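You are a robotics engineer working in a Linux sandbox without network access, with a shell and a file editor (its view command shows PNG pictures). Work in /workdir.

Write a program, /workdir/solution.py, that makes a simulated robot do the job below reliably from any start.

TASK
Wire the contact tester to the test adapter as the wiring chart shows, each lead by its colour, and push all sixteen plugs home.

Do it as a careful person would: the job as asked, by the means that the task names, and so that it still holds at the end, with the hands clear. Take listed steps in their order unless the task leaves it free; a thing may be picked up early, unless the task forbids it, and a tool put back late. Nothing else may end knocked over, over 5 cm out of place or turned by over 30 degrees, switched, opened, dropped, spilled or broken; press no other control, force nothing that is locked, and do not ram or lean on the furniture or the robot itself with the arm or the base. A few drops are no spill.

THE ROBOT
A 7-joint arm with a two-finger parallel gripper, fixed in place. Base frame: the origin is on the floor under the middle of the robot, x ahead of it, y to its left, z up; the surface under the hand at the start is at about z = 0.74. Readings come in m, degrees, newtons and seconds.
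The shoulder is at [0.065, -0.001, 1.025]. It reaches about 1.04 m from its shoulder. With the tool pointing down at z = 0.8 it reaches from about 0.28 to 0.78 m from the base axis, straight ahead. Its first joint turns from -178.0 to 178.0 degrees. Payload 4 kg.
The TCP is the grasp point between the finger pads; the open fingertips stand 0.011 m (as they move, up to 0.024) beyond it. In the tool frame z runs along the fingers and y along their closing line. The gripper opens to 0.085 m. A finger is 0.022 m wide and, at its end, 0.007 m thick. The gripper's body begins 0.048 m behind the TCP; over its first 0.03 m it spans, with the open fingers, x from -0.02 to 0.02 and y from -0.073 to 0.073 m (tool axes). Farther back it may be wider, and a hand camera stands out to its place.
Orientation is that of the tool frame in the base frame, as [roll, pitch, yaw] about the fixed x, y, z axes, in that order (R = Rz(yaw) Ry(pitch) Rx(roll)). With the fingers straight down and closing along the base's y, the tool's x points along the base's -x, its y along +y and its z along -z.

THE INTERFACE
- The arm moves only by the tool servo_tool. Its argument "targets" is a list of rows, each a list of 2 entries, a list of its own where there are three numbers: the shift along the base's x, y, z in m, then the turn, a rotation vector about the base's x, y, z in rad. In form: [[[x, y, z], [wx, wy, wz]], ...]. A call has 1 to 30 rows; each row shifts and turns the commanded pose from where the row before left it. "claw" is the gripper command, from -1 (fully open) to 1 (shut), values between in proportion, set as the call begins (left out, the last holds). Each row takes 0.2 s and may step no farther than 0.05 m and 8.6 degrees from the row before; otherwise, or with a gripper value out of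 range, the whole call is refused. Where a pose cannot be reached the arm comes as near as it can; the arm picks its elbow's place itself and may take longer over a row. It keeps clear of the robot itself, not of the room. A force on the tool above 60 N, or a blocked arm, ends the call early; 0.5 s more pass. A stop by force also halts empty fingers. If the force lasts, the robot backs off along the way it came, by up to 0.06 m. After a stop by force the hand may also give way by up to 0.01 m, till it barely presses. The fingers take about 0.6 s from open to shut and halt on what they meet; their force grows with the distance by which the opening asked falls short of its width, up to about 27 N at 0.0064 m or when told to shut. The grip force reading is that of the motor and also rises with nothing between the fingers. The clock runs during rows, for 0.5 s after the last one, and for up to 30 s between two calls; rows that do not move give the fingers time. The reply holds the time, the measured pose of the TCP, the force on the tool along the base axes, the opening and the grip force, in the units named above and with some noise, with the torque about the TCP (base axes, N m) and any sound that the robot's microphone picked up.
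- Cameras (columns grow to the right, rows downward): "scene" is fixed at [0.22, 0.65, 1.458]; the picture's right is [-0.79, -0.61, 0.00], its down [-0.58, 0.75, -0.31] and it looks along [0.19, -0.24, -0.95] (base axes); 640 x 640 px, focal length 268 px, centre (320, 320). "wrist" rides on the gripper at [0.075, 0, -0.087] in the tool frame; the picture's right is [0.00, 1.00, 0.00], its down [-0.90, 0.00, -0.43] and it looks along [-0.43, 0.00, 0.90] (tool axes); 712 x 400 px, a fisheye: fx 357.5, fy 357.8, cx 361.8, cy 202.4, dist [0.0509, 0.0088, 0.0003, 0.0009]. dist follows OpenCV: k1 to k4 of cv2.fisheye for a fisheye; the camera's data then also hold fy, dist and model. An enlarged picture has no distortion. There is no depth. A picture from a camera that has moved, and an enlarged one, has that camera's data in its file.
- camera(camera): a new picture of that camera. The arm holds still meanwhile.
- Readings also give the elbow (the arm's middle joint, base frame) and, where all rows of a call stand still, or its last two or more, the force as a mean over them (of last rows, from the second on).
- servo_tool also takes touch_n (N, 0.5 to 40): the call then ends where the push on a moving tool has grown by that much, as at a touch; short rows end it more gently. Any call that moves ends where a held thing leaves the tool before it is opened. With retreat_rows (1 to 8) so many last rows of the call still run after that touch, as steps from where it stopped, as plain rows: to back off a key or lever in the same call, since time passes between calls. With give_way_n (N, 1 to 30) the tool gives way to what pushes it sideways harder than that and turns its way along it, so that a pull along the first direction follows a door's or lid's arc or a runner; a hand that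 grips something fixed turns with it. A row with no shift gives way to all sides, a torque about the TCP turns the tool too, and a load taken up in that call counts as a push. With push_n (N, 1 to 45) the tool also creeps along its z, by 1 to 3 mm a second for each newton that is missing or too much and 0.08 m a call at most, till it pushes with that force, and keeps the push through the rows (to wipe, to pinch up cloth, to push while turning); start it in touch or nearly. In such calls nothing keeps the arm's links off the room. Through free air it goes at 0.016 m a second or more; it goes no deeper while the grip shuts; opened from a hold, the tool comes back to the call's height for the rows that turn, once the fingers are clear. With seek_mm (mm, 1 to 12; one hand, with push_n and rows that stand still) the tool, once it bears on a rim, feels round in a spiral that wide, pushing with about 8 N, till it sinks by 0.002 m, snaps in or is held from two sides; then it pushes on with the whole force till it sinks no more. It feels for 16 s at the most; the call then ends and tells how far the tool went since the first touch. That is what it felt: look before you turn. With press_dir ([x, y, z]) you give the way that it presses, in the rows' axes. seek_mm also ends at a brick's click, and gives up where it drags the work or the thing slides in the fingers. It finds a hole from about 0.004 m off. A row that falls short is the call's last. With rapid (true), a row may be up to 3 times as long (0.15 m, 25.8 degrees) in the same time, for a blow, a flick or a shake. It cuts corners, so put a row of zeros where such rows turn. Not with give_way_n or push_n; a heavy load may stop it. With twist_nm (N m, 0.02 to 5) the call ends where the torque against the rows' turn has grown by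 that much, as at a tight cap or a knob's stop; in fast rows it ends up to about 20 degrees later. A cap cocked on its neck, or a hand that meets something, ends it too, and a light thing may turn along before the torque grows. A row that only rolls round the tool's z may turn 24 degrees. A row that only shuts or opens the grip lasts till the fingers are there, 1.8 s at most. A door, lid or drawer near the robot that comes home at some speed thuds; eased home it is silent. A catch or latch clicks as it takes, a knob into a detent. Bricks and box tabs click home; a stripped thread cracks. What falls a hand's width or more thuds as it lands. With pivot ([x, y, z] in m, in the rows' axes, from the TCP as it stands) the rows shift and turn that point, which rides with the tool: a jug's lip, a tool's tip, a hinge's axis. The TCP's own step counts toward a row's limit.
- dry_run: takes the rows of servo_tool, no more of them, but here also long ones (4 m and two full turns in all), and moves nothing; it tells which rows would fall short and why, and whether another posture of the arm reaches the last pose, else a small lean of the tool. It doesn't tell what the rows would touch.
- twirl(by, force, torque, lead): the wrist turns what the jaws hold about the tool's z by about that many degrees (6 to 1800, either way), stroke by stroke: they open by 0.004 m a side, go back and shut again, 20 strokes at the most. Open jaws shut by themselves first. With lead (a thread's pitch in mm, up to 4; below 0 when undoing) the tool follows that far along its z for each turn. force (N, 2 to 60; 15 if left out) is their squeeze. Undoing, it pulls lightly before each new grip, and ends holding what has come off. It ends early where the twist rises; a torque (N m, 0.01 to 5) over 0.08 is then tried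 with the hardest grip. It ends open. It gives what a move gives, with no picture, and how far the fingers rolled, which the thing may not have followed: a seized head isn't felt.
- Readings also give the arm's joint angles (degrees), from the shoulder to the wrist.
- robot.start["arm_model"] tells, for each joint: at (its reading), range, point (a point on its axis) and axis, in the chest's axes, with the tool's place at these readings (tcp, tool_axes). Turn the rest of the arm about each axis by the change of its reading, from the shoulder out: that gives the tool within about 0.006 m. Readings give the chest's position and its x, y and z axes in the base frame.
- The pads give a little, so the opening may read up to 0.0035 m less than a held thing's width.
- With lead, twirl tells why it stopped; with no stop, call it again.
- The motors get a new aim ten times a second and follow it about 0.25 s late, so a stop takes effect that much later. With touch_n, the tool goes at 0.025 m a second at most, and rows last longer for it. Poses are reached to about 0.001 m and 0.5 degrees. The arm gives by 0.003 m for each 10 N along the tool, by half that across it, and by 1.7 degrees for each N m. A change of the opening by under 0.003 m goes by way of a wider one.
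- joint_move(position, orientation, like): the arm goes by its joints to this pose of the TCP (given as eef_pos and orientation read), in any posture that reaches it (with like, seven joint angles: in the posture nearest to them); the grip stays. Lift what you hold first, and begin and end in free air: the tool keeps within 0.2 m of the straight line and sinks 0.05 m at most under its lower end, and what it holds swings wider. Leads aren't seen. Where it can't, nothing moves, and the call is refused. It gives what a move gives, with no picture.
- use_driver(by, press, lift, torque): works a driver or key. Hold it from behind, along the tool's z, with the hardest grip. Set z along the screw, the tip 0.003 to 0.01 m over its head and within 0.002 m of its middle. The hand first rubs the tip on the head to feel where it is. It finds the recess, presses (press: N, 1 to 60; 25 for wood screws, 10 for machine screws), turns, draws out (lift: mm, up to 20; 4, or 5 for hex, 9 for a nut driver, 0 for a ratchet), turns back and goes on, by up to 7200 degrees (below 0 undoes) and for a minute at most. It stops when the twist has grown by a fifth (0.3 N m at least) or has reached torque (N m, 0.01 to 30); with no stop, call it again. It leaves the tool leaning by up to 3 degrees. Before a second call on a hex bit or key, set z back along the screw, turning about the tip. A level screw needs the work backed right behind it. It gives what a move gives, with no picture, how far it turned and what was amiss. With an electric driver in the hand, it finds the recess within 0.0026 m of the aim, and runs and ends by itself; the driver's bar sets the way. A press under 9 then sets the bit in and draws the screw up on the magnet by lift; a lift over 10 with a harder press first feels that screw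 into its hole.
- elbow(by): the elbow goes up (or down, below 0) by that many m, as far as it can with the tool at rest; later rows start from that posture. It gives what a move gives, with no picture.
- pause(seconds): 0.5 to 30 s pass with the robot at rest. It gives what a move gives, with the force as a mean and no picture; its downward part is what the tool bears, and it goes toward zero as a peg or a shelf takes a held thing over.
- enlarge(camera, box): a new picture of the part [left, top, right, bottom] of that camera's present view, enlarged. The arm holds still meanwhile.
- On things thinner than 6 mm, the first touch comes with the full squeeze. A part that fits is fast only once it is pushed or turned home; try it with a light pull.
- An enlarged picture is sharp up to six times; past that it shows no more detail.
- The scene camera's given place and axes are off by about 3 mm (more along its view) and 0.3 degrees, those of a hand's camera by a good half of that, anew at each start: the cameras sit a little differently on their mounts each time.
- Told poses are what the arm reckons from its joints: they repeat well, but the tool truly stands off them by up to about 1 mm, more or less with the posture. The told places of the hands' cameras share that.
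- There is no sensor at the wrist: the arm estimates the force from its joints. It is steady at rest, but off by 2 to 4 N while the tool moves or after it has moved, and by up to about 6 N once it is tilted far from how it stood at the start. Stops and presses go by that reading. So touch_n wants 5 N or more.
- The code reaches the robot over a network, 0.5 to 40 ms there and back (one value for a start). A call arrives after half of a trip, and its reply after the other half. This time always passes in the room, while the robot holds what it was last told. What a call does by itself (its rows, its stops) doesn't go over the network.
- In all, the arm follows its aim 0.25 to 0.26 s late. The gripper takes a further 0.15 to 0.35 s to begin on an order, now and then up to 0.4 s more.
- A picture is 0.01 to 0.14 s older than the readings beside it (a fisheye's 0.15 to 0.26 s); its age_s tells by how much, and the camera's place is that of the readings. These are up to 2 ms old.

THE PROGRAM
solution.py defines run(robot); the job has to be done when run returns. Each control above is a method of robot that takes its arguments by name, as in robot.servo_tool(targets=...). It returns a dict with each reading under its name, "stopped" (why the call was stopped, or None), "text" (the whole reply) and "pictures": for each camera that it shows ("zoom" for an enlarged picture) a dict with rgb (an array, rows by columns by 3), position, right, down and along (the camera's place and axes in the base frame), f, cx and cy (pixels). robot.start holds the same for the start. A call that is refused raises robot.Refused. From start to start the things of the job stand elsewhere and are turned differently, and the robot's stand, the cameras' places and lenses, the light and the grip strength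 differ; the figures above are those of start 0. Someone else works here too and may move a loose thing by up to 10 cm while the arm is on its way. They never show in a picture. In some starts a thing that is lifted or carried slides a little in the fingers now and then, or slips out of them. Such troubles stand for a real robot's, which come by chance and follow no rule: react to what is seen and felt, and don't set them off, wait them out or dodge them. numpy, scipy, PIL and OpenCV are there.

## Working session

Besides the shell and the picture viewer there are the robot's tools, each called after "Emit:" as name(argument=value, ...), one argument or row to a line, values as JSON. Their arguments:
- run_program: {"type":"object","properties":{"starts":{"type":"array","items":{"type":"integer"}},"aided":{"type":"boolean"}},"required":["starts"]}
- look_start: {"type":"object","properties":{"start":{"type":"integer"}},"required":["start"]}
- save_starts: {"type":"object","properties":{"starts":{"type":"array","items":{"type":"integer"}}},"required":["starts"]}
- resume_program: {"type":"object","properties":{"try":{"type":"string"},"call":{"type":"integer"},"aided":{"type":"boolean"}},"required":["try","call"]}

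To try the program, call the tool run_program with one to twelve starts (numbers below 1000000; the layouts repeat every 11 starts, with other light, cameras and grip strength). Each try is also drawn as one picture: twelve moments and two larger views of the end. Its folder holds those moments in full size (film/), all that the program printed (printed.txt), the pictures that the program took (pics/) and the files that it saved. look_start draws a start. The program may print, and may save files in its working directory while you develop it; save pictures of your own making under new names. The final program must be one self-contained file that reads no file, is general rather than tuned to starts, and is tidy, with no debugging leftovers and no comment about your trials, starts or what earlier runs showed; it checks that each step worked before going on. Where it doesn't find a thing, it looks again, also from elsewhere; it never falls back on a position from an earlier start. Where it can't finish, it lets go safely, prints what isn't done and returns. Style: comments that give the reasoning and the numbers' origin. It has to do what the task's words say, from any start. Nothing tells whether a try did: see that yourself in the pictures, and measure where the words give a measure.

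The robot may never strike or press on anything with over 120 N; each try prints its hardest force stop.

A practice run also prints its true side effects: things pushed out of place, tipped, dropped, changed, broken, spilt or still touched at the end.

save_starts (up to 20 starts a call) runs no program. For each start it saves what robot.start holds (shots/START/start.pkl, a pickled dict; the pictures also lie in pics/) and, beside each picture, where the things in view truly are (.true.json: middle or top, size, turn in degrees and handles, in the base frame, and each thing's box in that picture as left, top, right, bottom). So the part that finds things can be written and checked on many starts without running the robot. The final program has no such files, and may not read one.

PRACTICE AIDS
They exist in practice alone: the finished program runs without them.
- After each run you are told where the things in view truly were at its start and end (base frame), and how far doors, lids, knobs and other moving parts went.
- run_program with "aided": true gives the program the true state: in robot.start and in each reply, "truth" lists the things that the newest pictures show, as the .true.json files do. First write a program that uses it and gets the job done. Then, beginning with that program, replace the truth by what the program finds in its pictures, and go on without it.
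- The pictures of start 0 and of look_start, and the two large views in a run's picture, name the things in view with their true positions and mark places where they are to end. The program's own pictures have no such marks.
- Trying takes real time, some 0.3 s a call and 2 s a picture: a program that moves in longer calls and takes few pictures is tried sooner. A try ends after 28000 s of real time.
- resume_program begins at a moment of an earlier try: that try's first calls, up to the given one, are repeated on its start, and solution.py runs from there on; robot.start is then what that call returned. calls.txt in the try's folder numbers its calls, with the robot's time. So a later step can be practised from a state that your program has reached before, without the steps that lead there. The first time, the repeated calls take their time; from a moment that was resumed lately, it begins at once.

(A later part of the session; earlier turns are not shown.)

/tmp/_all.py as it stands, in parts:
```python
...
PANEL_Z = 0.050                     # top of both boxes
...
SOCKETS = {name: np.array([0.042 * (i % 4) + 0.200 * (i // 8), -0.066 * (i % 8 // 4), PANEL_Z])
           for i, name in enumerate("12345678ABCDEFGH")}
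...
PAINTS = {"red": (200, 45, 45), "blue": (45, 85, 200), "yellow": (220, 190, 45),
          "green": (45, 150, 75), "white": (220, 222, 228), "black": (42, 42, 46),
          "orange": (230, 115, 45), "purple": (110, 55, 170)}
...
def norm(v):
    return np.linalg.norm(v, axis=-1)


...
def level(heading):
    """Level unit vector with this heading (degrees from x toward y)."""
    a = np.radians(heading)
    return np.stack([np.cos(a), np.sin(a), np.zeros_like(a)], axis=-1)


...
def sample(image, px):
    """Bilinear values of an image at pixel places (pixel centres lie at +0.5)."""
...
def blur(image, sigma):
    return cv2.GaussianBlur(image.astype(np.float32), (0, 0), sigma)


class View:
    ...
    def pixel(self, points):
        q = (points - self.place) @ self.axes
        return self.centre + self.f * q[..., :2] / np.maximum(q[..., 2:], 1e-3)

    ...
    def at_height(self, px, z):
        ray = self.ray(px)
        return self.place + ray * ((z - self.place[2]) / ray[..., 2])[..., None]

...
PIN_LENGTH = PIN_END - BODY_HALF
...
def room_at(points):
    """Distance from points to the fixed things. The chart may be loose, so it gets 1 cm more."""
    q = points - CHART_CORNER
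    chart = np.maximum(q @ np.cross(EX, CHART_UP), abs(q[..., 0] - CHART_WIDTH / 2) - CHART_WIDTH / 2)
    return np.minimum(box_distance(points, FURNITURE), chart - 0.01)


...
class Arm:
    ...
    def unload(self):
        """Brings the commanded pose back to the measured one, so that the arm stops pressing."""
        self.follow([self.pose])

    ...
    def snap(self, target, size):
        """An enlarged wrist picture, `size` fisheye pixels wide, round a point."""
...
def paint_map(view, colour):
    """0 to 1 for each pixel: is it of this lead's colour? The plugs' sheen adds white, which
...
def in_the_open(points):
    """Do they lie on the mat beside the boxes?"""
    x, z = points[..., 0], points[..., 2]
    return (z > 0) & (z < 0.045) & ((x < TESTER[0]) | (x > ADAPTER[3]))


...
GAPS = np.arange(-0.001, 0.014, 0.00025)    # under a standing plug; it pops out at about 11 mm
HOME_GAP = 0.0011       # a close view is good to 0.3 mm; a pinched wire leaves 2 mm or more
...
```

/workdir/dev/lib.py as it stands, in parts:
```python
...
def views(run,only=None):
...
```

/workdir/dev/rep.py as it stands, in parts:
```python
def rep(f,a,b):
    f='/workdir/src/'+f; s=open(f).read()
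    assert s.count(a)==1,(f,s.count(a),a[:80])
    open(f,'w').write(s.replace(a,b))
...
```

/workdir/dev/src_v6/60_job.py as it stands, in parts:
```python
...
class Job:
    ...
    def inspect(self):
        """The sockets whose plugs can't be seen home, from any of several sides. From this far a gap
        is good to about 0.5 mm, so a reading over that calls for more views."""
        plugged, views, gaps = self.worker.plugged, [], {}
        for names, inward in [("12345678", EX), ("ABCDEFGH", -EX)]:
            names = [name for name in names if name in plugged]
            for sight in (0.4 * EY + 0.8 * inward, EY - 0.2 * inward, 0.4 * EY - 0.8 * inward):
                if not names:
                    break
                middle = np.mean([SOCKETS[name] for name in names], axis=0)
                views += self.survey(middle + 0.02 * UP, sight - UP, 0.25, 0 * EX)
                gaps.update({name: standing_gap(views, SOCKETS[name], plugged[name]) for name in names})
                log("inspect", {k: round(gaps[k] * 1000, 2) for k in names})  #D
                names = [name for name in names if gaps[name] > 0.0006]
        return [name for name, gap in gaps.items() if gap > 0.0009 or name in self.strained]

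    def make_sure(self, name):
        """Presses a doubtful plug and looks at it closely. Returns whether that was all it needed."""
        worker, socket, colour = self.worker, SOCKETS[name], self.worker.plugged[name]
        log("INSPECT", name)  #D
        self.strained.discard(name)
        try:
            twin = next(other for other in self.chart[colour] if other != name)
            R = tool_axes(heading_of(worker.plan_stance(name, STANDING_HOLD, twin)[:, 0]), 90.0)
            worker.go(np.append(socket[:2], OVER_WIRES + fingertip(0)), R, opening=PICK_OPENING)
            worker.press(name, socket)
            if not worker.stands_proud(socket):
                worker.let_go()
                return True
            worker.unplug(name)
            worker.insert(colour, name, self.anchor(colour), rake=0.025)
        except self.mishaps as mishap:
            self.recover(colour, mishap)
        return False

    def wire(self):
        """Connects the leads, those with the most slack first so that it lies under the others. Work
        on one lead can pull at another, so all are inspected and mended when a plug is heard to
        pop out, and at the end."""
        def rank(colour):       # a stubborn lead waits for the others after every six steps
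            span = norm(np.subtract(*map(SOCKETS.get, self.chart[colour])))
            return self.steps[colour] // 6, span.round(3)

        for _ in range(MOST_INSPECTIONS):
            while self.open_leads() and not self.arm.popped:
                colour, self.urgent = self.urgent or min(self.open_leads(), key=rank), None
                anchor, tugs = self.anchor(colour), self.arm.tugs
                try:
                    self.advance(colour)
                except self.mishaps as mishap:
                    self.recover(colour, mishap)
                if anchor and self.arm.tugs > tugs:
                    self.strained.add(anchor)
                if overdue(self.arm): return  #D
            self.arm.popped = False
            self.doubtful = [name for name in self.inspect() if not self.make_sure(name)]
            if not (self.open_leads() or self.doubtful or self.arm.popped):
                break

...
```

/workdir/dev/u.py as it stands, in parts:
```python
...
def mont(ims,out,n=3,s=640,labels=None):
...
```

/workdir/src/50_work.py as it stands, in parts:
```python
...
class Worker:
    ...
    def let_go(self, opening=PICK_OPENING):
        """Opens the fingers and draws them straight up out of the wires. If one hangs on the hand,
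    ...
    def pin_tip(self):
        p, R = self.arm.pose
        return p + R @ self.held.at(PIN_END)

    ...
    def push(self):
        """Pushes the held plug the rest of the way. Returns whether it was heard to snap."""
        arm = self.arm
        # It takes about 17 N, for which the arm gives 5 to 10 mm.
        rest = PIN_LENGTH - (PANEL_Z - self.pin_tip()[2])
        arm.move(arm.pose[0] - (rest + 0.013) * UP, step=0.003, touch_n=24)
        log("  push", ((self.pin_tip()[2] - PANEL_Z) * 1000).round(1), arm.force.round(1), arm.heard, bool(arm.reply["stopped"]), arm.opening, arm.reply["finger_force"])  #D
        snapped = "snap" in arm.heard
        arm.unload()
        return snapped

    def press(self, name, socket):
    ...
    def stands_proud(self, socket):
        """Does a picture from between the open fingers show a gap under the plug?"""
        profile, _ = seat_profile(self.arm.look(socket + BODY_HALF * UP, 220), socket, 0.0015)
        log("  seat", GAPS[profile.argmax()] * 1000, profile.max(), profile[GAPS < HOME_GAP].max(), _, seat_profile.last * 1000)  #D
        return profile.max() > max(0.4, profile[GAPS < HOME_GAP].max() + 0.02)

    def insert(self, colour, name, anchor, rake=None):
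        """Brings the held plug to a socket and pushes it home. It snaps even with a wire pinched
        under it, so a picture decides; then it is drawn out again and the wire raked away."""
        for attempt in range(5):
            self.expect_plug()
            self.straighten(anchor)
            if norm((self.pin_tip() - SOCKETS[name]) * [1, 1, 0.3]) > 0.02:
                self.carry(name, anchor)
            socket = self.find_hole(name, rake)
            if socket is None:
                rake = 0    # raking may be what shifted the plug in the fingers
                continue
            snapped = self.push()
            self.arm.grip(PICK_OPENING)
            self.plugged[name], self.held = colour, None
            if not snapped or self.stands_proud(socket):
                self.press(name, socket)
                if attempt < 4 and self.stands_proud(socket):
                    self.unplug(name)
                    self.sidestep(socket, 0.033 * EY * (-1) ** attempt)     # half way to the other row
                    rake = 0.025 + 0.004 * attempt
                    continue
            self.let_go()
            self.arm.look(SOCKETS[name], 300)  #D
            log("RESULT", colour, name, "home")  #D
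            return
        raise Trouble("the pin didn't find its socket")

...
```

```bash
cd /workdir; cat src/40_plugs.py
```

```text
# ---------------------------------------------------------------------------
# Plugs in pictures
# ---------------------------------------------------------------------------
class Plug:
    """The middle of a plug's body, and the unit vector toward its pin."""

    def __init__(self, centre, axis, score=0.0):
        self.centre, self.axis, self.score = centre, axis, score

    def at(self, s):
        return self.centre + s * self.axis

    def gripped(self, p, R):
        """Its pose in the frame of a tool whose pads have centred it."""
        return Plug((self.centre - p) @ R * [1, 0, 1], unit(self.axis @ R * [1, 0, 1]))

    def distance(self, points):
        q = points - self.centre
        return norm(q - np.clip(q @ self.axis, TAIL_END, PIN_END)[..., None] * self.axis)

    def __repr__(self): return "Plug(%s h%.0f up%.0f s%.2f)" % ((self.centre * 1000).round(1), heading_of(self.axis), np.degrees(np.arcsin(self.axis[2])), self.score)  #D


def score_of(plug):
    return plug.score


def probes(along, across):
    return np.array([(*s, side * w, side * d) for s in along for w, d in across for side in (-1, 1)])


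# Where a plug's outline must (True) and mustn't show its colour. A place is given along the
# axis and across it, each as (multiple of the body's apparent half size, metres added).
OUTLINE = [(True, probes([(-0.6, 0), (-0.2, 0), (0.2, 0), (0.6, 0)], [(1, -0.0012), (0.3, 0)])),
           (False, probes([(-0.6, 0), (-0.2, 0), (0.2, 0), (0.6, 0)], [(1, 0.0014)])),
           (True, probes([(1, -0.0015), (-1, 0.002)], [(0.5, 0)])),
           (False, probes([(1, 0.0015), (1, 0.004)], [(0, 0.0034)])),       # beside the pin
           (True, probes([(0, -0.021), (0, -0.024)], [(0, 0.002)])),        # the tail
           (False, probes([(-1, -0.003), (-1, -0.007)], [(0, 0.006)])),
           (True, probes([(0, -0.029), (0, -0.032), (0, -0.036)], [(0, 0)]))]   # the wire


def plug_scorer(views, colour):
    """A function of centres and axes that tells how well (0 to 1) the views show such a plug."""
    maps = []
    for view in views:
        # Where another lead lies, this one may be under it. White and black have look-alikes.
        others = np.max([paint_map(view, other) for other in PAINTS
                         if other not in (colour, "white", "black")], axis=0)
        uncovered = view.known * (1 - cv2.dilate(others, np.ones((3, 3))))
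        paint = blur(paint_map(view, colour), 0.0006 * view.f / view.place[2])
        maps.append(np.dstack([paint * uncovered, uncovered, view.known]))
    table = np.vstack([places for _, places in OUTLINE])
    cuts = np.cumsum([0] + [len(places) for _, places in OUTLINE[:-1]])
    wanted = np.array([present for present, _ in OUTLINE])

    def score(centres, axes, least_views=2):
        total, count = 0.0, 0.0
        side = unit(np.cross(NEARLY_UP, axes))     # plugs come to rest on a flat
        for view, image in zip(views, maps):
            sight = unit(centres - view.place)
            across = np.cross(axes, sight)
            sine, across = np.maximum(norm(across), 0.3), unit(across)
            width = BODY_ROUND + (BODY_SIDE - BODY_ROUND) * (
                abs(dot(across, side)) + abs(dot(across, np.cross(axes, side))))
            length = BODY_HALF - BODY_ROUND + (
                BODY_ROUND + (width - BODY_ROUND) * abs(dot(axes, sight))) / sine
            s = table[:, 0] * length[:, None] + table[:, 1]
            w = table[:, 2] * width[:, None] + table[:, 3]
            points = centres[:, None] + s[..., None] * axes[:, None] + w[..., None] * across[:, None]
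            seen = sample(image, view.pixel(points))
            sums = np.add.reduceat(seen, cuts, axis=1)
            share = np.minimum((sums[..., 0] + 0.05) / (sums[..., 1] + 0.1), 1)
            fit = np.prod(0.1 + 0.9 * np.where(wanted, share, 1 - share), axis=1) ** 0.5
            weight = ramp(seen[..., 2].mean(axis=1), 0.7, 0.9)
            total, count = total + weight * np.log(fit), count + weight
        return np.exp(total / (count + 1e-6)) * ramp(count, least_views - 1, least_views)

    return score


def sunk(centres, axes):
    """How deep plugs in these poses would stick in the fixed things."""
    s, radius = np.array([(PIN_END, 0.001), (0.012, BODY_SIDE), (-0.012, BODY_SIDE), (TAIL_END, 0.002)]).T
    return np.max(radius - room_at(centres[:, None] + s[:, None] * axes[:, None]), axis=1)


def refine_plug(score, plug, reach=0.002):
    """The best pose near a guess. Height and tilt show only weakly from above, and pin up looks
    much like pin down. So what is usual wins a close call: lying flat, else hanging pin down."""
    def fit(axis):
        side = unit(np.cross(NEARLY_UP, axis))
        swings = np.array([side, np.cross(axis, side)])

        def merit(x):
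            centres, axes = x[:, :3], unit(axis + x[:, 3:] @ swings)
            return (score(centres, axes) * ramp(sunk(centres, axes), 0.012, 0.001)
                    - 0.15 * np.maximum(axes[:, 2], 0))

        x, value = climb(merit, np.append(plug.centre, [0, 0]), [reach, reach, 2 * reach, 0.1, 0.2], 3)
        return Plug(x[:3], unit(axis + x[3:] @ swings), value)

    plug = max(fit(plug.axis), fit(unit(level(heading_of(plug.axis)) - 0.6 * UP)), key=score_of)
    z = BODY_SIDE + PANEL_Z * (plug.centre[2] > PANEL_Z)
    if abs(plug.centre[2] - z) < 0.01 and abs(plug.axis[2]) < 0.6:
        x, value = climb(lambda x: score(np.insert(x[:, :2], 2, z, axis=1), level(x[:, 2])),
                         np.append(plug.centre[:2], heading_of(plug.axis)), [reach, reach, 6], 3)
        if value > plug.score - 0.05:
            return Plug(np.append(x[:2], z), level(x[2]), value)
    return plug


def find_plugs(views, colour):
    """The loose plugs of a colour that two or more views show, in any pose, the best first."""
    score, guesses = plug_scorer(views, colour), []
    view = views[0]
    mask = cv2.morphologyEx((paint_map(view, colour) > 0.5).astype(np.uint8), cv2.MORPH_CLOSE,
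                            np.ones((3, 3)))
    depth = cv2.distanceTransform(mask, cv2.DIST_L2, 5)
    scale = view.f * abs(view.axes[2, 2]) / view.place[2]   # pixels per metre on the mat
    # A plug is a patch too thick for a wire and too thin for a box or the chart.
    thick = (depth > 0.0033 * scale) & (ndimage.maximum_filter(depth, int(0.02 * scale)) < 0.017 * scale)
    peaks = blur(depth * thick, 0.005 * scale)
    rows, columns = np.nonzero(thick & (peaks == ndimage.maximum_filter(peaks, int(0.012 * scale))))
    heading, rise = grid(np.arange(0, 360, 12.0), np.radians([-80, -60, -40, -20, 0, 20, 45]))
    axes = np.tile(level(heading) * np.cos(rise)[:, None] + UP * np.sin(rise)[:, None], (4, 1))
    shifts = np.repeat([-0.006, -0.002, 0.002, 0.006], len(heading))[:, None] * axes
    solid = [blur(paint_map(v, colour), 0.003 * scale) + 0.6 * (1 - v.known) for v in views[1:]]
    spots = np.column_stack([columns, rows]) + 0.5
    pairs = spots[depth[rows, columns] > 0.0105 * scale]    # as wide as two plugs side by side
    spots = np.vstack([spots] + [pairs + BODY_SIDE * scale * level(h)[:2] for h in range(0, 360, 60)])
    for spot in spots[np.unique(spots // (0.006 * scale), axis=0, return_index=True)[1]]:
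        line = view.at_height(spot, np.arange(-0.3, 0.14, 0.003))
        agree = np.mean([sample(image, v.pixel(line)) for v, image in zip(views[1:], solid)], axis=0)
        agree *= room_at(line) > -0.003
        tops = np.nonzero((agree == ndimage.maximum_filter(agree, 9)) & (agree > 0.55))[0]
        for centre in line[tops[np.argsort(-agree[tops])[:3]]]:
            values = score(centre + shifts, axes) * ramp(sunk(centre + shifts, axes), 0.016, 0.005)
            best = values.argmax()
            guesses.append(Plug(centre + shifts[best], axes[best], values[best]))
    guesses = sorted(guesses, key=score_of, reverse=True)[:12]
    found, plugs = [refine_plug(score, guess) for guess in guesses if guess.score > 0.15], []
    for plug in sorted(found, key=score_of, reverse=True):
        # A patch in a picture can belong to one plug only.
        if plug.score > 0.4 and all(norm(v.pixel(plug.centre) - v.pixel(other.centre)) > 0.008 * scale
                                    for other in plugs for v in views):
            plugs.append(plug)
    return plugs


def in_the_open(points):
    """Do they lie on the mat beside the boxes?"""
    x, z = points[..., 0], points[..., 2]
    return (z > 0) & (z < 0.045) & ((x < TESTER[0]) | (x > ADAPTER[3]))


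def lying_points(views, colours, bodies=False):
    """Points of these leads where they lie on the mat, or just of the tops of their plugs' bodies.
    Only what all views show in the same place counts, which leaves out wires in the air."""
    xs, ys = np.arange(MAT[0], MAT[3], 0.0015), np.arange(MAT[1], MAT[4], 0.0015)
    z, grow = (BODY_SIDE, 1) if bodies else (0.002, 2)
    leads = [view.plan(xs, ys, z, np.max([paint_map(view, colour) for colour in colours], axis=0))
             for view in views]
    lead = np.array([cv2.dilate(image, np.ones((grow, grow))) > 0.5 for image in leads])
    known = np.array([view.plan(xs, ys, z, view.known) > 0.99 for view in views])
    mask = (np.all(lead | ~known, axis=0) & known.any(axis=0)).astype(np.uint8)
    if bodies:
        mask = cv2.morphologyEx(mask, cv2.MORPH_OPEN, cv2.getStructuringElement(cv2.MORPH_ELLIPSE, (7, 7)))
    j, i = np.nonzero(mask[::2, ::2])
    points = np.column_stack([xs[2 * i], ys[2 * j], np.full(len(i), 2 * z - 0.001)])
    return points[room_at(points + 0.01 * UP) > 0.002]


class Clutter:
    """Points of the wires and of the plugs that lie on the mat."""

    def __init__(self, views):
        self.wires = lying_points(views, PAINTS)
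        # Pins have no colour to go by, so they are added to the plugs that are recognised.
        pins = [plug.at(np.arange(0.018, PIN_END, 0.002)[:, None]) + 0.002 * UP for colour in PAINTS
                for plug in find_plugs(views, colour)[:2] if in_the_open(plug.centre)]
        self.plugs = np.vstack([lying_points(views, PAINTS, bodies=True)] + pins)

    def around(self, plug):
        """Wire points and plug points, without those of this plug and of its wire's start."""
        stub = Plug(plug.at(-0.03), plug.axis)
        return [points[(plug.distance(points) > 0.0105) & (stub.distance(points) > 0.007)]
                for points in (self.wires, self.plugs)]


def lies_on(view, upper, lower):
    """Does the lead of one colour interrupt that of another, somewhere on the open mat?"""
    scale = view.scale(view.at_height(view.centre, 0.0))
    top, bottom = (blur(paint_map(view, colour), 0.0007 * scale) for colour in (upper, lower))
    unlike = [norm(view.rgb * view.gains - PAINTS[colour]) for colour in (upper, lower)]
    points = view.at_height(np.argwhere((top > 0.5) & (unlike[0] < unlike[1]))[:, ::-1] + 0.5, 0.005)
    points = points[in_the_open(points) & (room_at(points) > 0)]
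    # From a crossing, each of them runs on straight to both sides.
    for image, steps, least in [(top, [-5, -3, 3, 5], 0.35), (bottom, [-12, -9, -6, 6, 9, 12], 0.6)]:
        if len(points):
            arms = np.array(steps)[:, None, None, None] / 1000 * level(np.arange(0, 180, 10.0))[:, None]
            points = points[sample(image, view.pixel(points + arms)).min(axis=0).max(axis=0) > least]
    lies_on.last = len(points) / scale ** 2 * 1e6  #D
    return len(points) > (0.0017 * scale) ** 2      # two wires cross in a patch 3 mm square


def pitched(pitch):
    """Tool-frame unit vector, `pitch` degrees from the tool's z toward its x."""
    return level(pitch)[..., [1, 2, 0]]


def pitch_of(held):
    return np.degrees(np.arctan2(held.axis[0], held.axis[2]))


def outline_of(*parts):
    """Parts of a plug's outline, as points on spheres: (along the axis, radius, bearing from the
    pin, share of the body's flats, weight)."""
    end = BODY_HALF - BODY_ROUND
    halves = {
        "pin": [(PIN_END - 0.0016, 0.0015, b, 0, 3) for b in (8, 25, 45)]
        + [(s, 0.0019, 90, 0, 1) for s in (0.025, 0.0275, 0.030)],
        "ends": [(end, BODY_ROUND, 0.01, share, 3) for share in (0.4, 0.7, 1)]
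        + [(np.sign(90 - b) * end, BODY_ROUND, b, 1, 2) for b in (20, 45, 130, 150)],
        "flanks": [(s, BODY_ROUND, 90, 1, 1) for s in np.linspace(-0.01, 0.01, 5)],
        "tail": [(s, np.interp(s, (TAIL_END, -BODY_HALF), (0.00275, 0.0045)), 100, 0, 1.5)
                 for s in (-0.0205, -0.0225, -0.0245)]}
    half = np.vstack([halves[part] for part in parts])
    return np.vstack([half, half * [1, 1, -1, 1, 1]]).T[..., None]


def outline_scorer(view, edges, outline):
    """A function that tells how much (0 to 1) of a plug's outline the view shows. It takes centres,
    axes and how far (degrees) the flats are rolled from facing along `facing`."""
    s, radius, bearing, share, weight = outline
    ahead, aside = np.cos(np.radians(bearing)), np.sin(np.radians(bearing))

    def score(centres, axes, roll, facing):
        centre, axis = centres[:, None], axes[:, None]
        sight = unit(centre + s * axis - view.place)
        across = unit(np.cross(sight, axis))
        normals = ahead * np.cross(across, sight) + aside * across
        toward = unit(np.cross(facing, axis))
        side = np.cross(axis, toward)
        flats = [np.cos(a) * toward + np.sin(a) * side for a in np.radians([roll, roll + 90])]
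        corner = (BODY_SIDE - BODY_ROUND) * sum(np.sign(dot(normals, n))[..., None] * n for n in flats)
        corner = (share > 0) * (corner - (1 - share) * dot(corner, side)[..., None] * side)
        points = centre + s * axis + corner + radius * normals
        return edge_support(view, edges, points, normals) @ weight[:, 0] / weight.sum()

    return score


def sharpen_plug(views, plug):
    """A loose plug's pose by its edges. Colour alone leaves its height open by up to 1 cm."""
    outline = outline_of("pin", "ends", "flanks", "tail")
    coarse, fine = ([outline_scorer(view, edge_map(view, max(0.8, sharpness * view.scale(plug.centre))),
                                    outline) for view in views] for sharpness in (0.0007, 0.0003))

    def fit(start, roll, scorers, steps, halvings):
        sight = unit(sum(unit(view.place - start.centre) for view in views))
        side = unit(np.cross(sight, start.axis))
        shifts = np.array([side, np.cross(sight, side), sight])
        swings = np.array([side, np.cross(start.axis, side)])

        def pose(x):
            return start.centre + x[..., :3] @ shifts, unit(start.axis + x[..., 3:] @ swings)

        def merit(x):
            fits = [score(*pose(x), roll, NEARLY_UP) for score in scorers]
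            return np.mean(fits, axis=0) * ramp(sunk(*pose(x)), 0.02, 0.0015)

        x, value = climb(merit, np.zeros(5), steps, halvings)
        return Plug(*pose(x), value), roll

    starts = [plug]
    if 0 < plug.centre[2] < 0.045:      # it may just as well lie on the mat
        for z, slope in [(0.0075, 0.05), (0.012, 0.25)]:
            centre = np.mean([view.at_height(view.pixel(plug.centre), z) for view in views], axis=0)
            starts.append(Plug(centre, unit(level(heading_of(plug.axis)) - slope * UP)))
    rough = sorted((fit(start, roll, coarse, [0.0007, 0.0007, 0.002, 0.03, 0.1], 0)
                    for start in starts for roll in (0, 25, -25, 45)), key=lambda result: result[0].score)
    best = max((fit(start, roll, fine, [0.0003, 0.0003, 0.001, 0.015, 0.05], 1)[0]
                for start, roll in rough[-4:]), key=score_of)
    log("  sharp", plug, best)  #D
    if best.score < 0.45:
        return plug
    if abs(best.centre[2] - BODY_SIDE) < 0.002 and abs(best.axis[2]) < 0.14:    # twice the fit's error
        return Plug(np.append(best.centre[:2], BODY_SIDE), level(heading_of(best.axis)), plug.score)
    return Plug(best.centre, best.axis, plug.score)


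def plainly_outlined(views, plug):
    """Do the views show the edges of both pin and body? This second opinion helps where the colour
    misleads, as where two plugs touch. The limits lie between what plugs and look-alikes reach."""
    side, fits = unit(np.cross(NEARLY_UP, plug.axis)), []
    along, aside, swing = (a[:, None] for a in grid(
        [-0.001, 0, 0.001], np.linspace(-0.0012, 0.0012, 7), np.linspace(-0.06, 0.06, 5)))
    poses = plug.centre + along * plug.axis + aside * side, unit(plug.axis + swing * side)
    for view in views:
        edges = edge_map(view, 0.8)
        both = np.array([outline_scorer(view, edges, outline_of(*parts))(*poses, 0, NEARLY_UP)
                         for parts in (["pin"], ["ends", "flanks", "tail"])])
        fits.append(both[:, both.sum(axis=0).argmax()])
    return bool(np.all(np.mean(fits, axis=0) > (0.58, 0.48)))


def held_scorer(view, sharpness, parts=("pin", "ends", "tail")):
    """Like outline_scorer, for a plug between the pads (they hide its flanks), with poses in the
    tool frame and edges blurred by `sharpness` (m)."""
    p, R = view.tool
    edges = edge_map(view, sharpness * view.scale(p + 0.02 * R[:, 2]))
    score = outline_scorer(view, edges, outline_of(*parts))
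    return lambda centres, axes, roll: score(p + centres @ R.T, axes @ R.T, roll, R[:, 1])


def measure_held(view, guess, play):
    """The pose of the held plug in the tool frame. The pads leave it two shifts and a swivel;
    the place of its tip and the apparent lengths of pin and body fix these. `play` scales how
    far from the guess it is sought: 1 is 5 mm and 8 degrees."""
    p, R = view.tool
    eye, start = (view.place - p) @ R, guess.at(PIN_END)
    away = unit((start - eye) * [1, 0, 1])
    doubt = np.array([0.012, 0.004, 8, 0.003, 0.2]) * play
    coarse, fine = held_scorer(view, 0.00035), held_scorer(view, 0.00013)

    def pose(x):
        tip = start + x[:, :1] * np.cross(EY, away) + x[:, 1:2] * away + x[:, 3:4] * EY
        axis = unit(pitched(pitch_of(guess) + x[:, 2]) + (guess.axis[1] + x[:, 4:]) * EY)
        return tip - PIN_END * axis, axis

    def merit(score, roll):
        return lambda x: score(*pose(x), roll) - 0.02 * norm(x / doubt) ** 2

    tries = np.column_stack(grid(*[np.arange(-round(n * play), round(n * play) + 1) * step for n, step
                                   in [(10, 0.0005), (2, 0.002), (3, 2.5)]], [0], [0]))
    results = []
    for roll in rolls(view.opening):
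        for x in tries[np.argsort(-merit(coarse, roll)(tries))[:6]]:
            x, _ = climb(merit(coarse, roll), x, [0.0002, 0.0007, 1.2, 0.0003, 0.01], 0)
            results.append(climb(merit(fine, roll), x, [0.0001, 0.0005, 0.9, 0.0001, 0.004], 2))
    x, value = max(results, key=lambda result: result[1])
    return Plug(*(a[0] for a in pose(x[None])), value)


def rolls(opening):
    """How far a plug may be turned from lying flat against the pads, if it holds them so far apart."""
    width = (opening / 2 - BODY_ROUND) / (BODY_SIDE - BODY_ROUND)
    roll = 45 - np.degrees(np.arccos(np.clip(width, 1, np.sqrt(2)) / np.sqrt(2)))
    return (roll, -roll) if roll > 10 else (0,)


def search_held(view):
    """The pose of a plug that may sit anywhere between the pads."""
    x, z, pitch = grid(np.arange(-0.02, 0.015, 0.0008), np.arange(0.004, 0.034, 0.004), np.arange(-18, 125, 4.0))
    centres, axes = np.column_stack([x, 0 * x, z]), pitched(pitch)
    values = held_scorer(view, 0.00045)(centres, axes, rolls(view.opening)[0])
    bests = [np.argmax(values * (pitch // 27 == band)) for band in np.unique(pitch // 27)]
    return max((measure_held(view, Plug(centres[i], axes[i]), 0.8) for i in bests), key=score_of)


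def has_moved(view, before, now):
    """Does the held plug's body bear out its new pose? A wire across the pin can fake a move."""
    score, play = held_scorer(view, 0.00016, ("ends", "tail")), np.linspace(-3e-4, 3e-4, 5)[:, None] * EY
    old, new = (max(score(plug.centre + play, plug.axis + 0 * play, roll).max()
                    for roll in rolls(view.opening)) for plug in (before, now))
    log("  body", old, new)  #D
    return new > old + np.interp(new, (0.55, 0.7), (0.25, 0.1))


def wire_across(view, socket):
    """Does a wire cross the bare panel round a socket's ring? The held pin hides the far side."""
    edges = edge_map(view, 0.0003 * view.scale(socket))
    px = view.pixel(socket + (RING_R + 0.002) * level(heading_of(view.place - socket) + np.arange(-150, 151)))
    return np.hypot(*(norm(sample(gradient, px)) for gradient in edges)).max() > 3.5


GAPS = np.arange(-0.001, 0.014, 0.00025)    # under a standing plug; it pops out at about 11 mm
HOME_GAP = 0.0011       # a close view is good to 0.3 mm; a pinched wire leaves 2 mm or more


def seat_profile(view, socket, play):
    """How well a view shows a plug standing in a socket with each of the GAPS under its body, and
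    how well it shows the ring. The plug is measured against that ring, which is sought within
    `play`, so that the camera's own error drops out."""
    edges = edge_map(view, max(0.8, 0.0002 * view.scale(socket)))
    toward = unit((view.place - socket) * [1, 1, 0])
    aside = np.cross(UP, toward)
    rim = level(heading_of(toward) + np.arange(-120, 121, 8.0))     # the plug hides the rest

    def ring(shifts):
        centres = socket + np.insert(shifts, 2, 0, axis=1)[:, None]
        return (edge_support(view, edges, centres + RING_R * rim, rim).mean(axis=1)
                - 0.1 * (norm(shifts) / play) ** 2)

    shifts = np.column_stack(grid(*[np.arange(-play, play, 0.0004)] * 2))
    shift, ring_fit = climb(ring, shifts[ring(shifts).argmax()], [0.0002] * 2, 1)
    gap, sway = grid(GAPS, [-0.0004, -0.0002, 0, 0.0002, 0.0004])
    centres = socket + np.append(shift, BODY_HALF) + gap[:, None] * UP + sway[:, None] * aside
    score = outline_scorer(view, edges, outline_of("ends", "flanks", "tail"))
    fits = [score(centres, 0 * centres - UP, roll, aside) for roll in (0, 8, -8, 18, -18, 30, -30, 45)]
    seat_profile.last = shift  #D
    return np.max(fits, axis=0).reshape(len(GAPS), -1).max(axis=1), ring_fit


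def standing_gap(views, socket, colour):
    """The gap under the plug of this colour in a socket, or infinity if the views show too little
    of it. A view counts as far as it is from the side and shows ring, outline and colour."""
    total, evidence = 0.0, 0.0
    for view in views:
        upper = view.pixel(socket + np.linspace(0.02, 0.04, 5)[:, None] * UP)
        weight = (ramp(sample(paint_map(view, colour), upper).mean(), 0.1, 0.5)
                  * ramp(norm(unit(socket - view.place)[:2]), 0.35, 0.6)
                  * sample(view.known, view.pixel(socket[None]))[0])
        if weight > 0:
            profile, ring_fit = seat_profile(view, socket, 0.003)
            weight *= ramp(ring_fit, 0.45, 0.65) * ramp(profile.max(), 0.4, 0.55)
            total, evidence = total + weight * profile, evidence + weight
    return GAPS[np.argmax(total)] if evidence > 1.1 else np.inf
```

```bash
cd /workdir; cat dev/e14.py dev/modes.py dev/mk.sh dev/e0.py dev/rep.py dev/m.py dev/lib.py dev/fa.py dev/t9.py; cat src/25_see.py
```

```text
def run(robot):
    job = Job(robot); job.find_bench(); w, arm = job.worker, job.arm
    job.chart = dict(zip(PAINTS, zip("12345678", "CFAHBGDE")))
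    job.sides = {c: SIDES[int(c in ("red", "yellow", "black", "purple"))] for c in PAINTS}

    mode = mode_of(robot); log(mode)
    if mode[0] == "sweep":
        for colour, k in [("yellow", 0), ("yellow", 1), ("purple", 0), ("red", 0)]:
            views = job.survey(SIDES[1]); plugs = sorted(find_plugs(views, colour)[:2], key=lambda p: p.centre[1]); log(colour, "before", plugs)
            if len(plugs) > k:
                q = plugs[k]; SIDES[1, 1] -= 0.2; r = w.sweep(q, Clutter(views), *mode[1:]); SIDES[1, 1] += 0.2
                views = job.survey(SIDES[1]); plugs = find_plugs(views, colour)[:2]; log(colour, "after", r, plugs)
                cl = Clutter(views)
                for q in plugs: w.plan_grasp(colour, q, cl)
    else:
        colour = mode[1]; side = job.sides[colour]
        choices = job.options(colour); _, plug, grasp, clutter, views = choices[0]
        w.pick(colour, plug, grasp, clutter, views); w.straighten(None)
        twin = choices[1].plug
        w.haul(twin.at(-0.17), side)
        w.carry(mode[2], None); shot(arm, 150)
        w.insert(colour, mode[2], None)
        job.options(colour)

#MODES
MODES={(0.22, 0.5, 1.458): ('haul', 'purple', 'E'), (0.05, 0.5, 1.458): ('sweep', -0.048, 0.055), (0.22, -0.5, 1.298): ('sweep', -0.034, 0.045), (0.22, -0.5, 1.458): ('sweep', -0.048, 0.055), (0.4, 0.65, 1.458): ('haul', 'purple', 'E'), (0.05, 0.65, 1.458): ('haul', 'blue', '2'), (0.22, 0.65, 1.458): ('haul', 'blue', '2')}
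def mode_of(robot): return MODES[min(MODES,key=lambda k:norm(np.array(k)-robot.start["pictures"]["scene"]["position"]))]
import pickle,sys
def write(f,M):
    K={}
    for s,m in M.items():
        p=pickle.load(open('/workdir/shots/%d/start.pkl'%s,'rb'))['pictures']['scene']
        K[tuple(float(x) for x in p['position'])]=m
    src=open(f).read().split('#MODES')[0]
    open(f,'w').write(src+'#MODES\nMODES=%r\ndef mode_of(robot): return MODES[min(MODES,key=lambda k:norm(np.array(k)-robot.start["pictures"]["scene"]["position"]))]\n'%K)
    print(len(K))
#!/bin/bash
cd /workdir; cat src/[1-8]*.py src/90_dev.py $1 > solution.py; python3 -m pyflakes solution.py 2>/dev/null | head; python3 -c "import ast;ast.parse(open('solution.py').read())"
def rep(f,a,b):
    f='/workdir/src/'+f; s=open(f).read()
    assert s.count(a)==1,(f,s.count(a),a[:80])
    open(f,'w').write(s.replace(a,b))
def between(f,a,z,b):
    "replaces from a up to (not including) z"
    f='/workdir/src/'+f; s=open(f).read()
    assert s.count(a)==1,(f,s.count(a),a[:80])
    i=s.index(a); j=s.index(z,i+1) if z else len(s)
    open(f,'w').write(s[:i]+b+s[j:])
"python3 m.py cols size run:start:n[:x,y,half] ... (n: nearest view at or before; s<n>: scene shot)"
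from lib import *
import re
ims=[];L=[]
for a in sys.argv[3:]:
    r,s,n,*c=a.split(':'); run='%s_start%s'%(r,s); d=glob.glob('/workdir/runs/*'+run)[0]
    if n[0]=='s':
        f=min(glob.glob(d+'/shot_*.jpg'),key=lambda f:abs(int(f[-8:-4])-int(n[1:]))); ims.append(np.array(Image.open(f))); L.append(s+' '+f[-8:-4]); continue
    V=views(run,set(range(int(n)-25,int(n)+1))); v=V[max(V)]; im=v.rgb
    if c:
        x,y,z,h=map(float,c[0].split(',')); px=v.pixel(np.array([x,y,z])/1000); h=int(h/1000*v.f/norm(v.place-np.array([x,y,z])/1000))
        im=cv2.getRectSubPix(im,(2*h,2*h),tuple(map(float,px)))
    ims.append(im);L.append('%s %d'%(s,v.n))
mont(ims,'../pics/a.png',int(sys.argv[1]),int(sys.argv[2]),L)
import glob, pickle, json, os, sys
_src=''.join(open(f).read() for f in sorted(glob.glob('/workdir/src/[1-8]*.py')))
open('/tmp/_all.py','w').write(_src)
exec(compile(_src,'/tmp/_all.py','exec'))
from u import mont, Image
np.set_printoptions(precision=4,suppress=True,linewidth=180,legacy='1.25')
def log(*a): pass
def dump(*a): pass
def views(run,only=None):
    "dict call number -> View of a try"
    run=glob.glob('/workdir/runs/*'+run)[0]
    fs=sorted(glob.glob(run+'/pics/*_zoom.json'),key=lambda f:int(os.path.basename(f).split('_')[0])); J=[json.load(open(f)) for f in fs]
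    out={};k=0
    with open(run+'/views.pkl','rb') as f:
        while True:
            try: d=pickle.load(f)
            except EOFError: break
            pb=d['origin']+d['frame']@d['place']
            while not (abs(J[k]['f']-d['f'])<.06 and abs(J[k]['cx']-d['cx'])<.06 and abs(J[k]['cy']-d['cy'])<.06 and norm(pb-J[k]['position'])<0.012): k+=1
            if only is None or d['n'] in only:
                d['rgb']=np.array(Image.open(fs[k][:-4]+'png').convert('RGB'))
                v=View(d,d['place'],d['axes']);v.tool=d['tool'];v.opening=d['opening'];v.d=d;v.n=d['n'];out[d['n']]=v
            k+=1
    return out
from lib import *
def fake(run):
    d=glob.glob('/workdir/runs/*'+run)[0]; s=int(d.split('start')[-1])
    st=pickle.load(open('/workdir/shots/%d/start.pkl'%(s%11),'rb'))
    class R: start=st; Refused=KeyError
    job=Job(R); arm=job.arm; v=pickle.load(open(d+'/views.pkl','rb')); arm.origin,arm.frame=v['origin'],v['frame']
    return job,job.worker,arm
from lib import *
import re,time
for run in sorted(glob.glob('/workdir/runs/%s*'%sys.argv[1])):
    L=[];done=collections.Counter()
    for l in open(run+'/log.txt'):
        m=re.match(r'\[(\d+) \S+\s+(.*)',l)
        if not m: continue
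        w=m[2].split()
        if w[0]=='RESULT': done[w[1]]+=1
        if len(w)>2 and w[1]=='x' and w[2]!='[]' and done[w[0]]: L.append((int(m[1]),w[0],[c for c in PAINTS if done[c]<2 and c!=w[0]]))
    V=views(run.split('/')[-1],{n-k for n,_,_ in L for k in range(6)})
    for n,c,others in L:
        vs=[V[k] for k in sorted(V) if n-5<=k<=n][-2:]
        for o in others:
            r=[]
            for v in vs: lies_on.last=0; lies_on(v,o,c); r.append(round(lies_on.last,1))
            if max(r)>3: print(run[-12:],n,o,'on',c,r,flush=True)
# ---------------------------------------------------------------------------
# Fitting by edges and by colours
# ---------------------------------------------------------------------------
def climb(score, x, steps, halvings):
    """Pattern search for a maximum. `score` takes an array with a parameter set in each row."""
    moves = np.array(list(itertools.product((0, -1, 1), repeat=len(x))))
    moves = moves[np.count_nonzero(moves, axis=1) <= 3] * np.asarray(steps)
    for _ in range(halvings + 1):
        for _ in range(12):
            values = score(x + moves)
            x = x + moves[values.argmax()]
            if values.argmax() == 0:
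                break
        moves = moves / 2
    return x, values.max()


def edge_map(view, sigma):
    """Colour gradients, scaled so that a step by a tenth of the brightness gives about 1."""
    gy, gx = np.gradient(blur(np.log(view.rgb + 25.0), sigma), axis=(0, 1))
    gain = np.float32(25 * np.hypot(sigma, 1))
    return gx * gain, gy * gain


def edge_support(view, edges, points, normals):
    """0 to 1 for each point: is there an edge across this (unit) normal in the picture?"""
    px = view.pixel(points)
    n = unit(view.pixel(points + 0.0005 * normals) - px).astype(np.float32)
    gx, gy = sample(edges[0], px), sample(edges[1], px)
    across = norm(gx * n[..., :1] + gy * n[..., 1:])
    along = norm(gy * n[..., :1] - gx * n[..., 1:])
    strength = np.maximum(across - along, 0)
    return strength / (strength + 2)


def ramp(x, zero, one):
    return np.clip((x - zero) / (one - zero), 0, 1)


def in_sight(view):
    """1 where a wrist picture shows the room, 0 where the fingers are in the way."""
    mask = np.ones(view.rgb.shape[:2], np.float32)
    p, R = view.tool
    for box in finger_boxes(view.opening):
        px = view.pixel(p + box[CORNERS] @ R.T)
        cv2.fillConvexPoly(mask, cv2.convexHull(px.astype(np.int32)), 0)
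    return cv2.erode(mask, np.ones((7, 7)))


def colour_gains(view):
    """The gains that put a picture in neutral light, judged by the bench's large surfaces."""
    surfaces = [((-0.40, -0.06), (-0.18, 0.28), 0, (107, 150, 154)),
                ((0.39, 0.72), (-0.18, 0.28), 0, (107, 150, 154)),
                ((-0.06, 0.39), (-0.19, -0.15), 0, (107, 150, 154)),
                ((-0.02, 0.145), (-0.11, 0.03), PANEL_Z, (218, 213, 199)),
                ((0.18, 0.345), (-0.11, 0.02), PANEL_Z, (160, 163, 177))]
    gains, weights = [np.zeros(3)], [1e-9]
    for xs, ys, z, colour in surfaces:
        points = np.column_stack(grid(np.arange(*xs, 0.004), np.arange(*ys, 0.004), [z]))
        px = view.pixel(points)
        px = px[sample(view.known, px) > 0.99]
        if len(px) > 10:
            gains.append(np.log(colour / (np.median(sample(view.rgb, px), axis=0) + 0.5)))
            weights.append(float(len(px)) ** 2)
    return np.exp(np.average(gains, 0, weights)).astype(np.float32)


def paint_map(view, colour):
    """0 to 1 for each pixel: is it of this lead's colour? The plugs' sheen adds white, which
    leaves the hue as it is, so hue decides; white and black are the greyless extremes."""
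    if not view.paints:
        view.known = in_sight(view)
        view.gains = colour_gains(view)
    if colour not in view.paints:
        neutral = blur(view.rgb, 0.8) * view.gains
        if colour == "white":       # the gains would tint what is overexposed
            neutral = np.minimum(neutral, 250 * view.gains.min())
        hue, saturation, value = cv2.split(cv2.cvtColor(neutral, cv2.COLOR_RGB2HSV))
        if colour == "white":       # the tester is cream: 9 % less blue than red
            red, _, blue = cv2.split(blur(neutral, 1) + 1)
            fit = ramp(value, 120, 145) * ramp(saturation, 0.2, 0.13) * ramp(blue / red, 0.935, 0.965)
        elif colour == "black":     # grey on top; its flanks mirror the mat, but darker than shadows
            across = int(0.022 * view.f / view.place[2])
            shade = value / (cv2.morphologyEx(value, cv2.MORPH_CLOSE, np.ones((across, across))) + 1)
            fit = np.maximum(ramp(value, 120, 100) * ramp(saturation, 0.17, 0.1),
                             ramp(value, 110, 90) * ramp(saturation, 0.5, 0.4) * ramp(shade, 0.58, 0.48))
        else:
            low, high, pale = {"red": (-22, 10, 0.35), "orange": (12, 35, 0.45),
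                               "yellow": (38, 68, 0.45), "green": (105, 162, 0.28),
                               "blue": (208, 242, 0.33), "purple": (250, 300, 0.28)}[colour]
            off = abs(wrap(hue - (low + high) / 2)) - (high - low) / 2
            fit = ramp(off, 2, -2) * ramp(saturation, pale - 0.06, pale + 0.06) * ramp(value, 35, 55)
        view.paints[colour] = (fit * view.known).astype(np.float32)
    return view.paints[colour]
```

```bash
cd /workdir/dev; cat > ed30.py <<'EOF'
from rep import *
rep('50_work.py','''        """Pushes the held plug the rest of the way. Returns whether it was heard to snap."""''',
'''        """Pushes the held plug the rest of the way. Returns whether it was heard to snap and went
        as deep as its pin is long."""''')
rep('50_work.py','''        snapped = "snap" in arm.heard
        arm.unload()
        return snapped
''','''        home = "snap" in arm.heard and self.pin_tip()[2] < PANEL_Z - PIN_LENGTH + 0.0005
        arm.unload()
        return home
''')
rep('50_work.py','''            snapped = self.push()
''','''            felt_home = self.push()
''')
rep('50_work.py','if not snapped or self.stands_proud','if not felt_home or self.stands_proud')
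rep('50_work.py','''        return profile.max() > max(0.4, profile[GAPS < HOME_GAP].max() + 0.02)
''','''        flush = profile[GAPS < HOME_GAP / 2].max()
        return GAPS[profile.argmax()] > HOME_GAP and profile.max() > max(0.4, flush + 0.02)
''')
rep('60_job.py','''        """The sockets whose plugs can't be seen home, from any of several sides. From this far a gap
        is good to about 0.5 mm, so a reading over that calls for more views."""''',
'''        """The sockets whose plugs can't be seen home from any of several sides, with the gaps under
        them. From this far a gap is good to about 0.5 mm, so a reading over that calls for more views."""''')
rep('60_job.py','return [name for name, gap in gaps.items() if gap > 0.0009 or name in self.strained]','return {name: gap for name, gap in gaps.items() if gap > 0.0009 or name in self.strained}')
rep('60_job.py','''    def make_sure(self, name):
        """Presses a doubtful plug and looks at it closely. Returns whether that was all it needed."""
        worker, socket, colour = self.worker, SOCKETS[name], self.worker.plugged[name]
''','''    def make_sure(self, name, gap):
        """Presses a doubtful plug and looks at it closely. Returns whether that was all it needed.
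        A gap that was plain from afar has to be gone at the next inspection, else the plug is set anew."""
        worker, socket, colour = self.worker, SOCKETS[name], self.worker.plugged[name]
        plain = 0.0016 < gap < np.inf
''')
rep('60_job.py','''            if not worker.stands_proud(socket):
                worker.let_go()
                return True
''','''            if not (worker.stands_proud(socket) or (plain and name in self.doubtful)):
                worker.let_go()
                return not plain
''')
rep('60_job.py','[name for name in self.inspect() if not self.make_sure(name)]','[name for name, gap in self.inspect().items() if not self.make_sure(name, gap)]')
EOF
python3 ed30.py; grep -h -B1 -A3 "held thing\|left the" ../runs/02[0-9]*/log.txt | cut -c1-200 | head -40; python3 t9.py 025
```

```text
[1207 2079/2874]   stance 5 -165.0 1.0 0.0
[1211 2086/2881] STOP stopped in row 6: the held thing left the tool; the commanded pose is now the measured one
[1211 2088/2881]   press [-1.1  1.3  4.1] [-0.2  0.1  1.3]  True 0.0099
[1215 2090/2886]   seat 0.75 0.6231 0.6231 0.7503 [-0.4  0.2]
[1220 2104/2894] panel
--
[768 1800/2807]   stance 5 -165.0 1.0 0.0
[772 1807/2823] STOP stopped in row 1: the held thing left the tool; the commanded pose is now the measured one
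[773 1812/2832]   press [-0.2  0.4 -0.5] [ 3.3 -2.3  3.3]  True 0.0092
[777 1815/2841]   seat 0.5 0.6249 0.6249 0.6904 [ 0.6 -0.1]
[782 1829/2854] panel
--
[744 1700/2682]   press [ 0.   1.3 -0.8] [-0.1 -6.2 25.8]  False 0.0103
[745 1700/2687] STOP stopped in row 1: the held thing left the tool; the commanded pose is now the measured one
[748 1703/2693]   seat 0.25 0.7342 0.7342 0.8145 [-0.5  0.6]
[749 1710/2700] INSPECT 5
[749 1710/2700]   stance 5 -165.0 1.0 0.0
--
[946 2179/3698]   press [-0.9  0.8 -0.7] [-1.4 -5.3 28.4]  False 0.0101
[947 2179/3702] STOP stopped in row 1: the held thing left the tool; the commanded pose is now the measured one
[950 2183/3711]   seat -1.0 0.6531 0.6531 0.5593 [-1.4 -1.3]
[955 2197/3736] panel
--
[725 1786/2157]   stance 5 -165.0 1.0 0.0
[729 1793/2168] STOP stopped in row 9: the held thing left the tool; the commanded pose is now the measured one
[729 1795/2168]   press [-4.1  0.9  2.1] [-0.1 -2.6  1.9]  True 0.0124
[733 1799/2175]   seat 0.0 0.5921 0.5921 0.6919 [-0.4 -0.3]
[738 1813/2186] panel
--
[736 1755/2094]   stance A 35.0 1.0 0.9403
[742 1764/2106] STOP stopped in row 6: the held thing left the tool; the commanded pose is now the measured one
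[742 1766/2106]   press [1.5 1.5 4.8] [ 2.2 -0.1  4.3]  True 0.0096
[746 1769/2117]   seat 0.25 0.6409 0.6409 0.3996 [-1.   0.9]
[747 1776/2123] INSPECT F
--
[460 1008/1275]   unplug 0.0132
[461 1008/1277] STOP stopped in row 4: the held thing left the tool; the commanded pose is now the measured one
[461 1010/1277]   unplugged  [-1.9045  1.7728  4.7   ] 0.0128
[461 1010/1278]   haul [-0.0595 -0.0229  0.    ] [-0.13  0.05  0.  ] 0.46 1.0 [ 0.2241  0.8365 -0.5   ]
[462 1011/1280] TUG [0.0499 0.0013 0.0928] [ 1.6254 -0.3578 -0.8   ]
/025_start39 83 yellow on purple [21.6, 18.1]
/025_start39 96 yellow on purple [22.8, 19.9]
/025_start39 129 yellow on purple [20.9, 22.8]
/025_start39 163 yellow on purple [23.8, 22.2]
/025_start39 196 yellow on purple [20.8, 20.6]
/025_start45 276 white on blue [4.5, 5.7]
/025_start45 321 white on blue [29.4, 31.0]
/025_start50 456 purple on black [10.2, 0.0]
/025_start54 273 white on blue [0.0, 3.4]
/025_start54 326 white on blue [10.2, 9.6]
```

```bash
cd /workdir/dev; grep  "held thing" ../runs/0*/log.txt | cut -c1-110 | sed 's/.*runs.//' | head -60; f=$(grep -l "461 1008/1277" ../runs/02*/log.txt); echo $f; grep -A14 -B6 "461 1008/1277" $f | cut -c1-190
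```

```text
015_start3/log.txt:[72 110/107] STOP stopped in row 15: the held thing left the tool; the commanded po
016_start1/log.txt:[186 248/246] STOP stopped in row 1: the held thing left the tool; the commanded po
017_start0/log.txt:[789 1179/1767] STOP stopped in row 11: the held thing left the tool; the commanded
017_start1/log.txt:[1025 1519/2241] STOP stopped in row 1: the held thing left the tool; the commanded
017_start10/log.txt:[432 693/1138] STOP stopped in row 1: the held thing left the tool; the commanded 
017_start10/log.txt:[486 792/1356] STOP stopped in row 5: the held thing left the tool; the commanded 
017_start10/log.txt:[794 1233/2411] STOP stopped in row 8: the held thing left the tool; the commanded
017_start10/log.txt:[799 1240/2422] STOP stopped in row 1: the held thing left the tool; the commanded
017_start10/log.txt:[817 1262/2475] STOP stopped in row 1: the held thing left the tool; the commanded
017_start10/log.txt:[821 1266/2484] STOP stopped in row 1: the held thing left the tool; the commanded
017_start10/log.txt:[855 1311/2587] STOP stopped in row 1: the held thing left the tool; the commanded
017_start10/log.txt:[885 1358/2703] STOP stopped in row 1: the held thing left the tool; the commanded
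017_start10/log.txt:[1058 1646/3436] STOP stopped in row 7: the held thing left the tool; the commande
017_start10/log.txt:[2050 3067/5068] STOP stopped in row 13: the held thing left the tool; the command
017_start5/log.txt:[654 910/1143] STOP stopped in row 1: the held thing left the tool; the commanded p
017_start7/log.txt:[866 1223/1892] STOP stopped in row 1: the held thing left the tool; the commanded 
017_start8/log.txt:[707 1081/1567] STOP stopped in row 1: the held thing left the tool; the commanded 
017_start9/log.txt:[1649 2262/3751] STOP stopped in row 6: the held thing left the tool; the commanded
023_start38/log.txt:[1211 2086/2881] STOP stopped in row 6: the held thing left the tool; the commande
024_start34/log.txt:[772 1807/2823] STOP stopped in row 1: the held thing left the tool; the commanded
024_start41/log.txt:[745 1700/2687] STOP stopped in row 1: the held thing left the tool; the commanded
024_start43/log.txt:[947 2179/3702] STOP stopped in row 1: the held thing left the tool; the commanded
025_start46/log.txt:[729 1793/2168] STOP stopped in row 9: the held thing left the tool; the commanded
025_start47/log.txt:[742 1764/2106] STOP stopped in row 6: the held thing left the tool; the commanded
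025_start54/log.txt:[461 1008/1277] STOP stopped in row 4: the held thing left the tool; the commanded
025_start54/log.txt:[466 1012/1286] STOP stopped in row 2: the held thing left the tool; the commanded
025_start54/log.txt:[466 1013/1286] TROUBLE the arm didn't get there (stopped in row 2: the held thing
025_start54/log.txt:[1090 2428/3301] STOP stopped in row 3: the held thing left the tool; the commande
025_start54/log.txt:[1090 2430/3301] TROUBLE the arm didn't get there (stopped in row 3: the held thin
../runs/025_start54/log.txt
[455 991/1261]   sharp Plug([-54.  -18.1  25.2] h-137 up-37 s0.51) Plug([-59.5 -22.9  20.7] h-159 up-38 s0.56)
[455 991/1261]   grasp Plug([-59.5 -22.9  20.7] h-159 up-38 s0.51) pitch 75 skew 0 lean 0 lift 0.0 ease 1.0 cost 0.55
[455 991/1262] FISH blue 2 [-0.0595 -0.0229  0.0207]
[455 991/1262]   stance 2 0.0 1.0 2.9425
[459 1007/1273]   straddle [ 0.0018  0.5474 -0.3831]
[460 1008/1275]   unplug 0.0132
[461 1008/1277] STOP stopped in row 4: the held thing left the tool; the commanded pose is now the measured one
[461 1010/1277]   unplugged  [-1.9045  1.7728  4.7   ] 0.0128
[461 1010/1278]   haul [-0.0595 -0.0229  0.    ] [-0.13  0.05  0.  ] 0.46 1.0 [ 0.2241  0.8365 -0.5   ]
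[462 1011/1280] TUG [0.0499 0.0013 0.0928] [ 1.6254 -0.3578 -0.8   ]
[466 1012/1286] STOP stopped in row 2: the held thing left the tool; the commanded pose is now the measured one
[466 1012/1286] HEARD pop
[466 1013/1286] TROUBLE the arm didn't get there (stopped in row 2: the held thing left the tool; the commanded pose is now the measured one)
[472 1041/1323] survey [ 0.07  -0.044  0.07 ] 30.0 35.0 0.2298
[477 1048/1329] inspect {'3': -0.25, '5': inf, '8': -0.25}
[477 1048/1329] survey [ 0.    -0.066  0.07 ] 80.0 45.0 1.4824
[481 1053/1335] inspect {'5': inf}
[481 1053/1335] survey [ 0.    -0.066  0.07 ] -30.0 100.0 0.8471
[486 1060/1340] inspect {'5': inf}
[486 1060/1340] survey [ 0.214 -0.022  0.07 ] -30.0 100.0 0.9941
[490 1064/1346] inspect {'A': -0.5, 'B': 0.0, 'E': -0.25}
```

```bash
cd /workdir/dev; cat > t20.py <<'EOF'
from lib import *
V=views('025_start45',set(range(270,277))|set(range(316,322)))
ims=[];L=[]
for n,view in V.items():
    upper,lower='white','blue'
    scale = view.scale(view.at_height(view.centre, 0.0))
    top, bottom = (blur(paint_map(view, colour), 0.0007 * scale) for colour in (upper, lower))
    unlike = [norm(view.rgb * view.gains - PAINTS[colour]) for colour in (upper, lower)]
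    points = view.at_height(np.argwhere((top > 0.5) & (unlike[0] < unlike[1]))[:, ::-1] + 0.5, 0.005)
    points = points[in_the_open(points) & (room_at(points) > 0)]
    for image, steps, least in [(top, [-5, -3, 3, 5], 0.35), (bottom, [-12, -9, -6, 6, 9, 12], 0.6)]:
        if len(points):
            arms = np.array(steps)[:, None, None, None] / 1000 * level(np.arange(0, 180, 10.0))[:, None]
            points = points[sample(image, view.pixel(points + arms)).min(axis=0).max(axis=0) > least]
    print(n,len(points),points.mean(0) if len(points) else '')
    if len(points):
        im=view.rgb.copy()
        for p in view.pixel(points[::10]): cv2.circle(im,tuple(int(x) for x in p),14,(255,0,255),1)
        ims.append(im);L.append(str(n))
mont(ims,'../pics/a.png',2,640,L)
EOF
python3 t20.py
```

```text
274 8 [-0.0709 -0.0724  0.005 ]
276 10 [-0.0714 -0.0718  0.005 ]
317 26 [-0.1613  0.0266  0.005 ]
319 52 [-0.1404  0.0059  0.005 ]
321 55 [-0.1406  0.0064  0.005 ]
```

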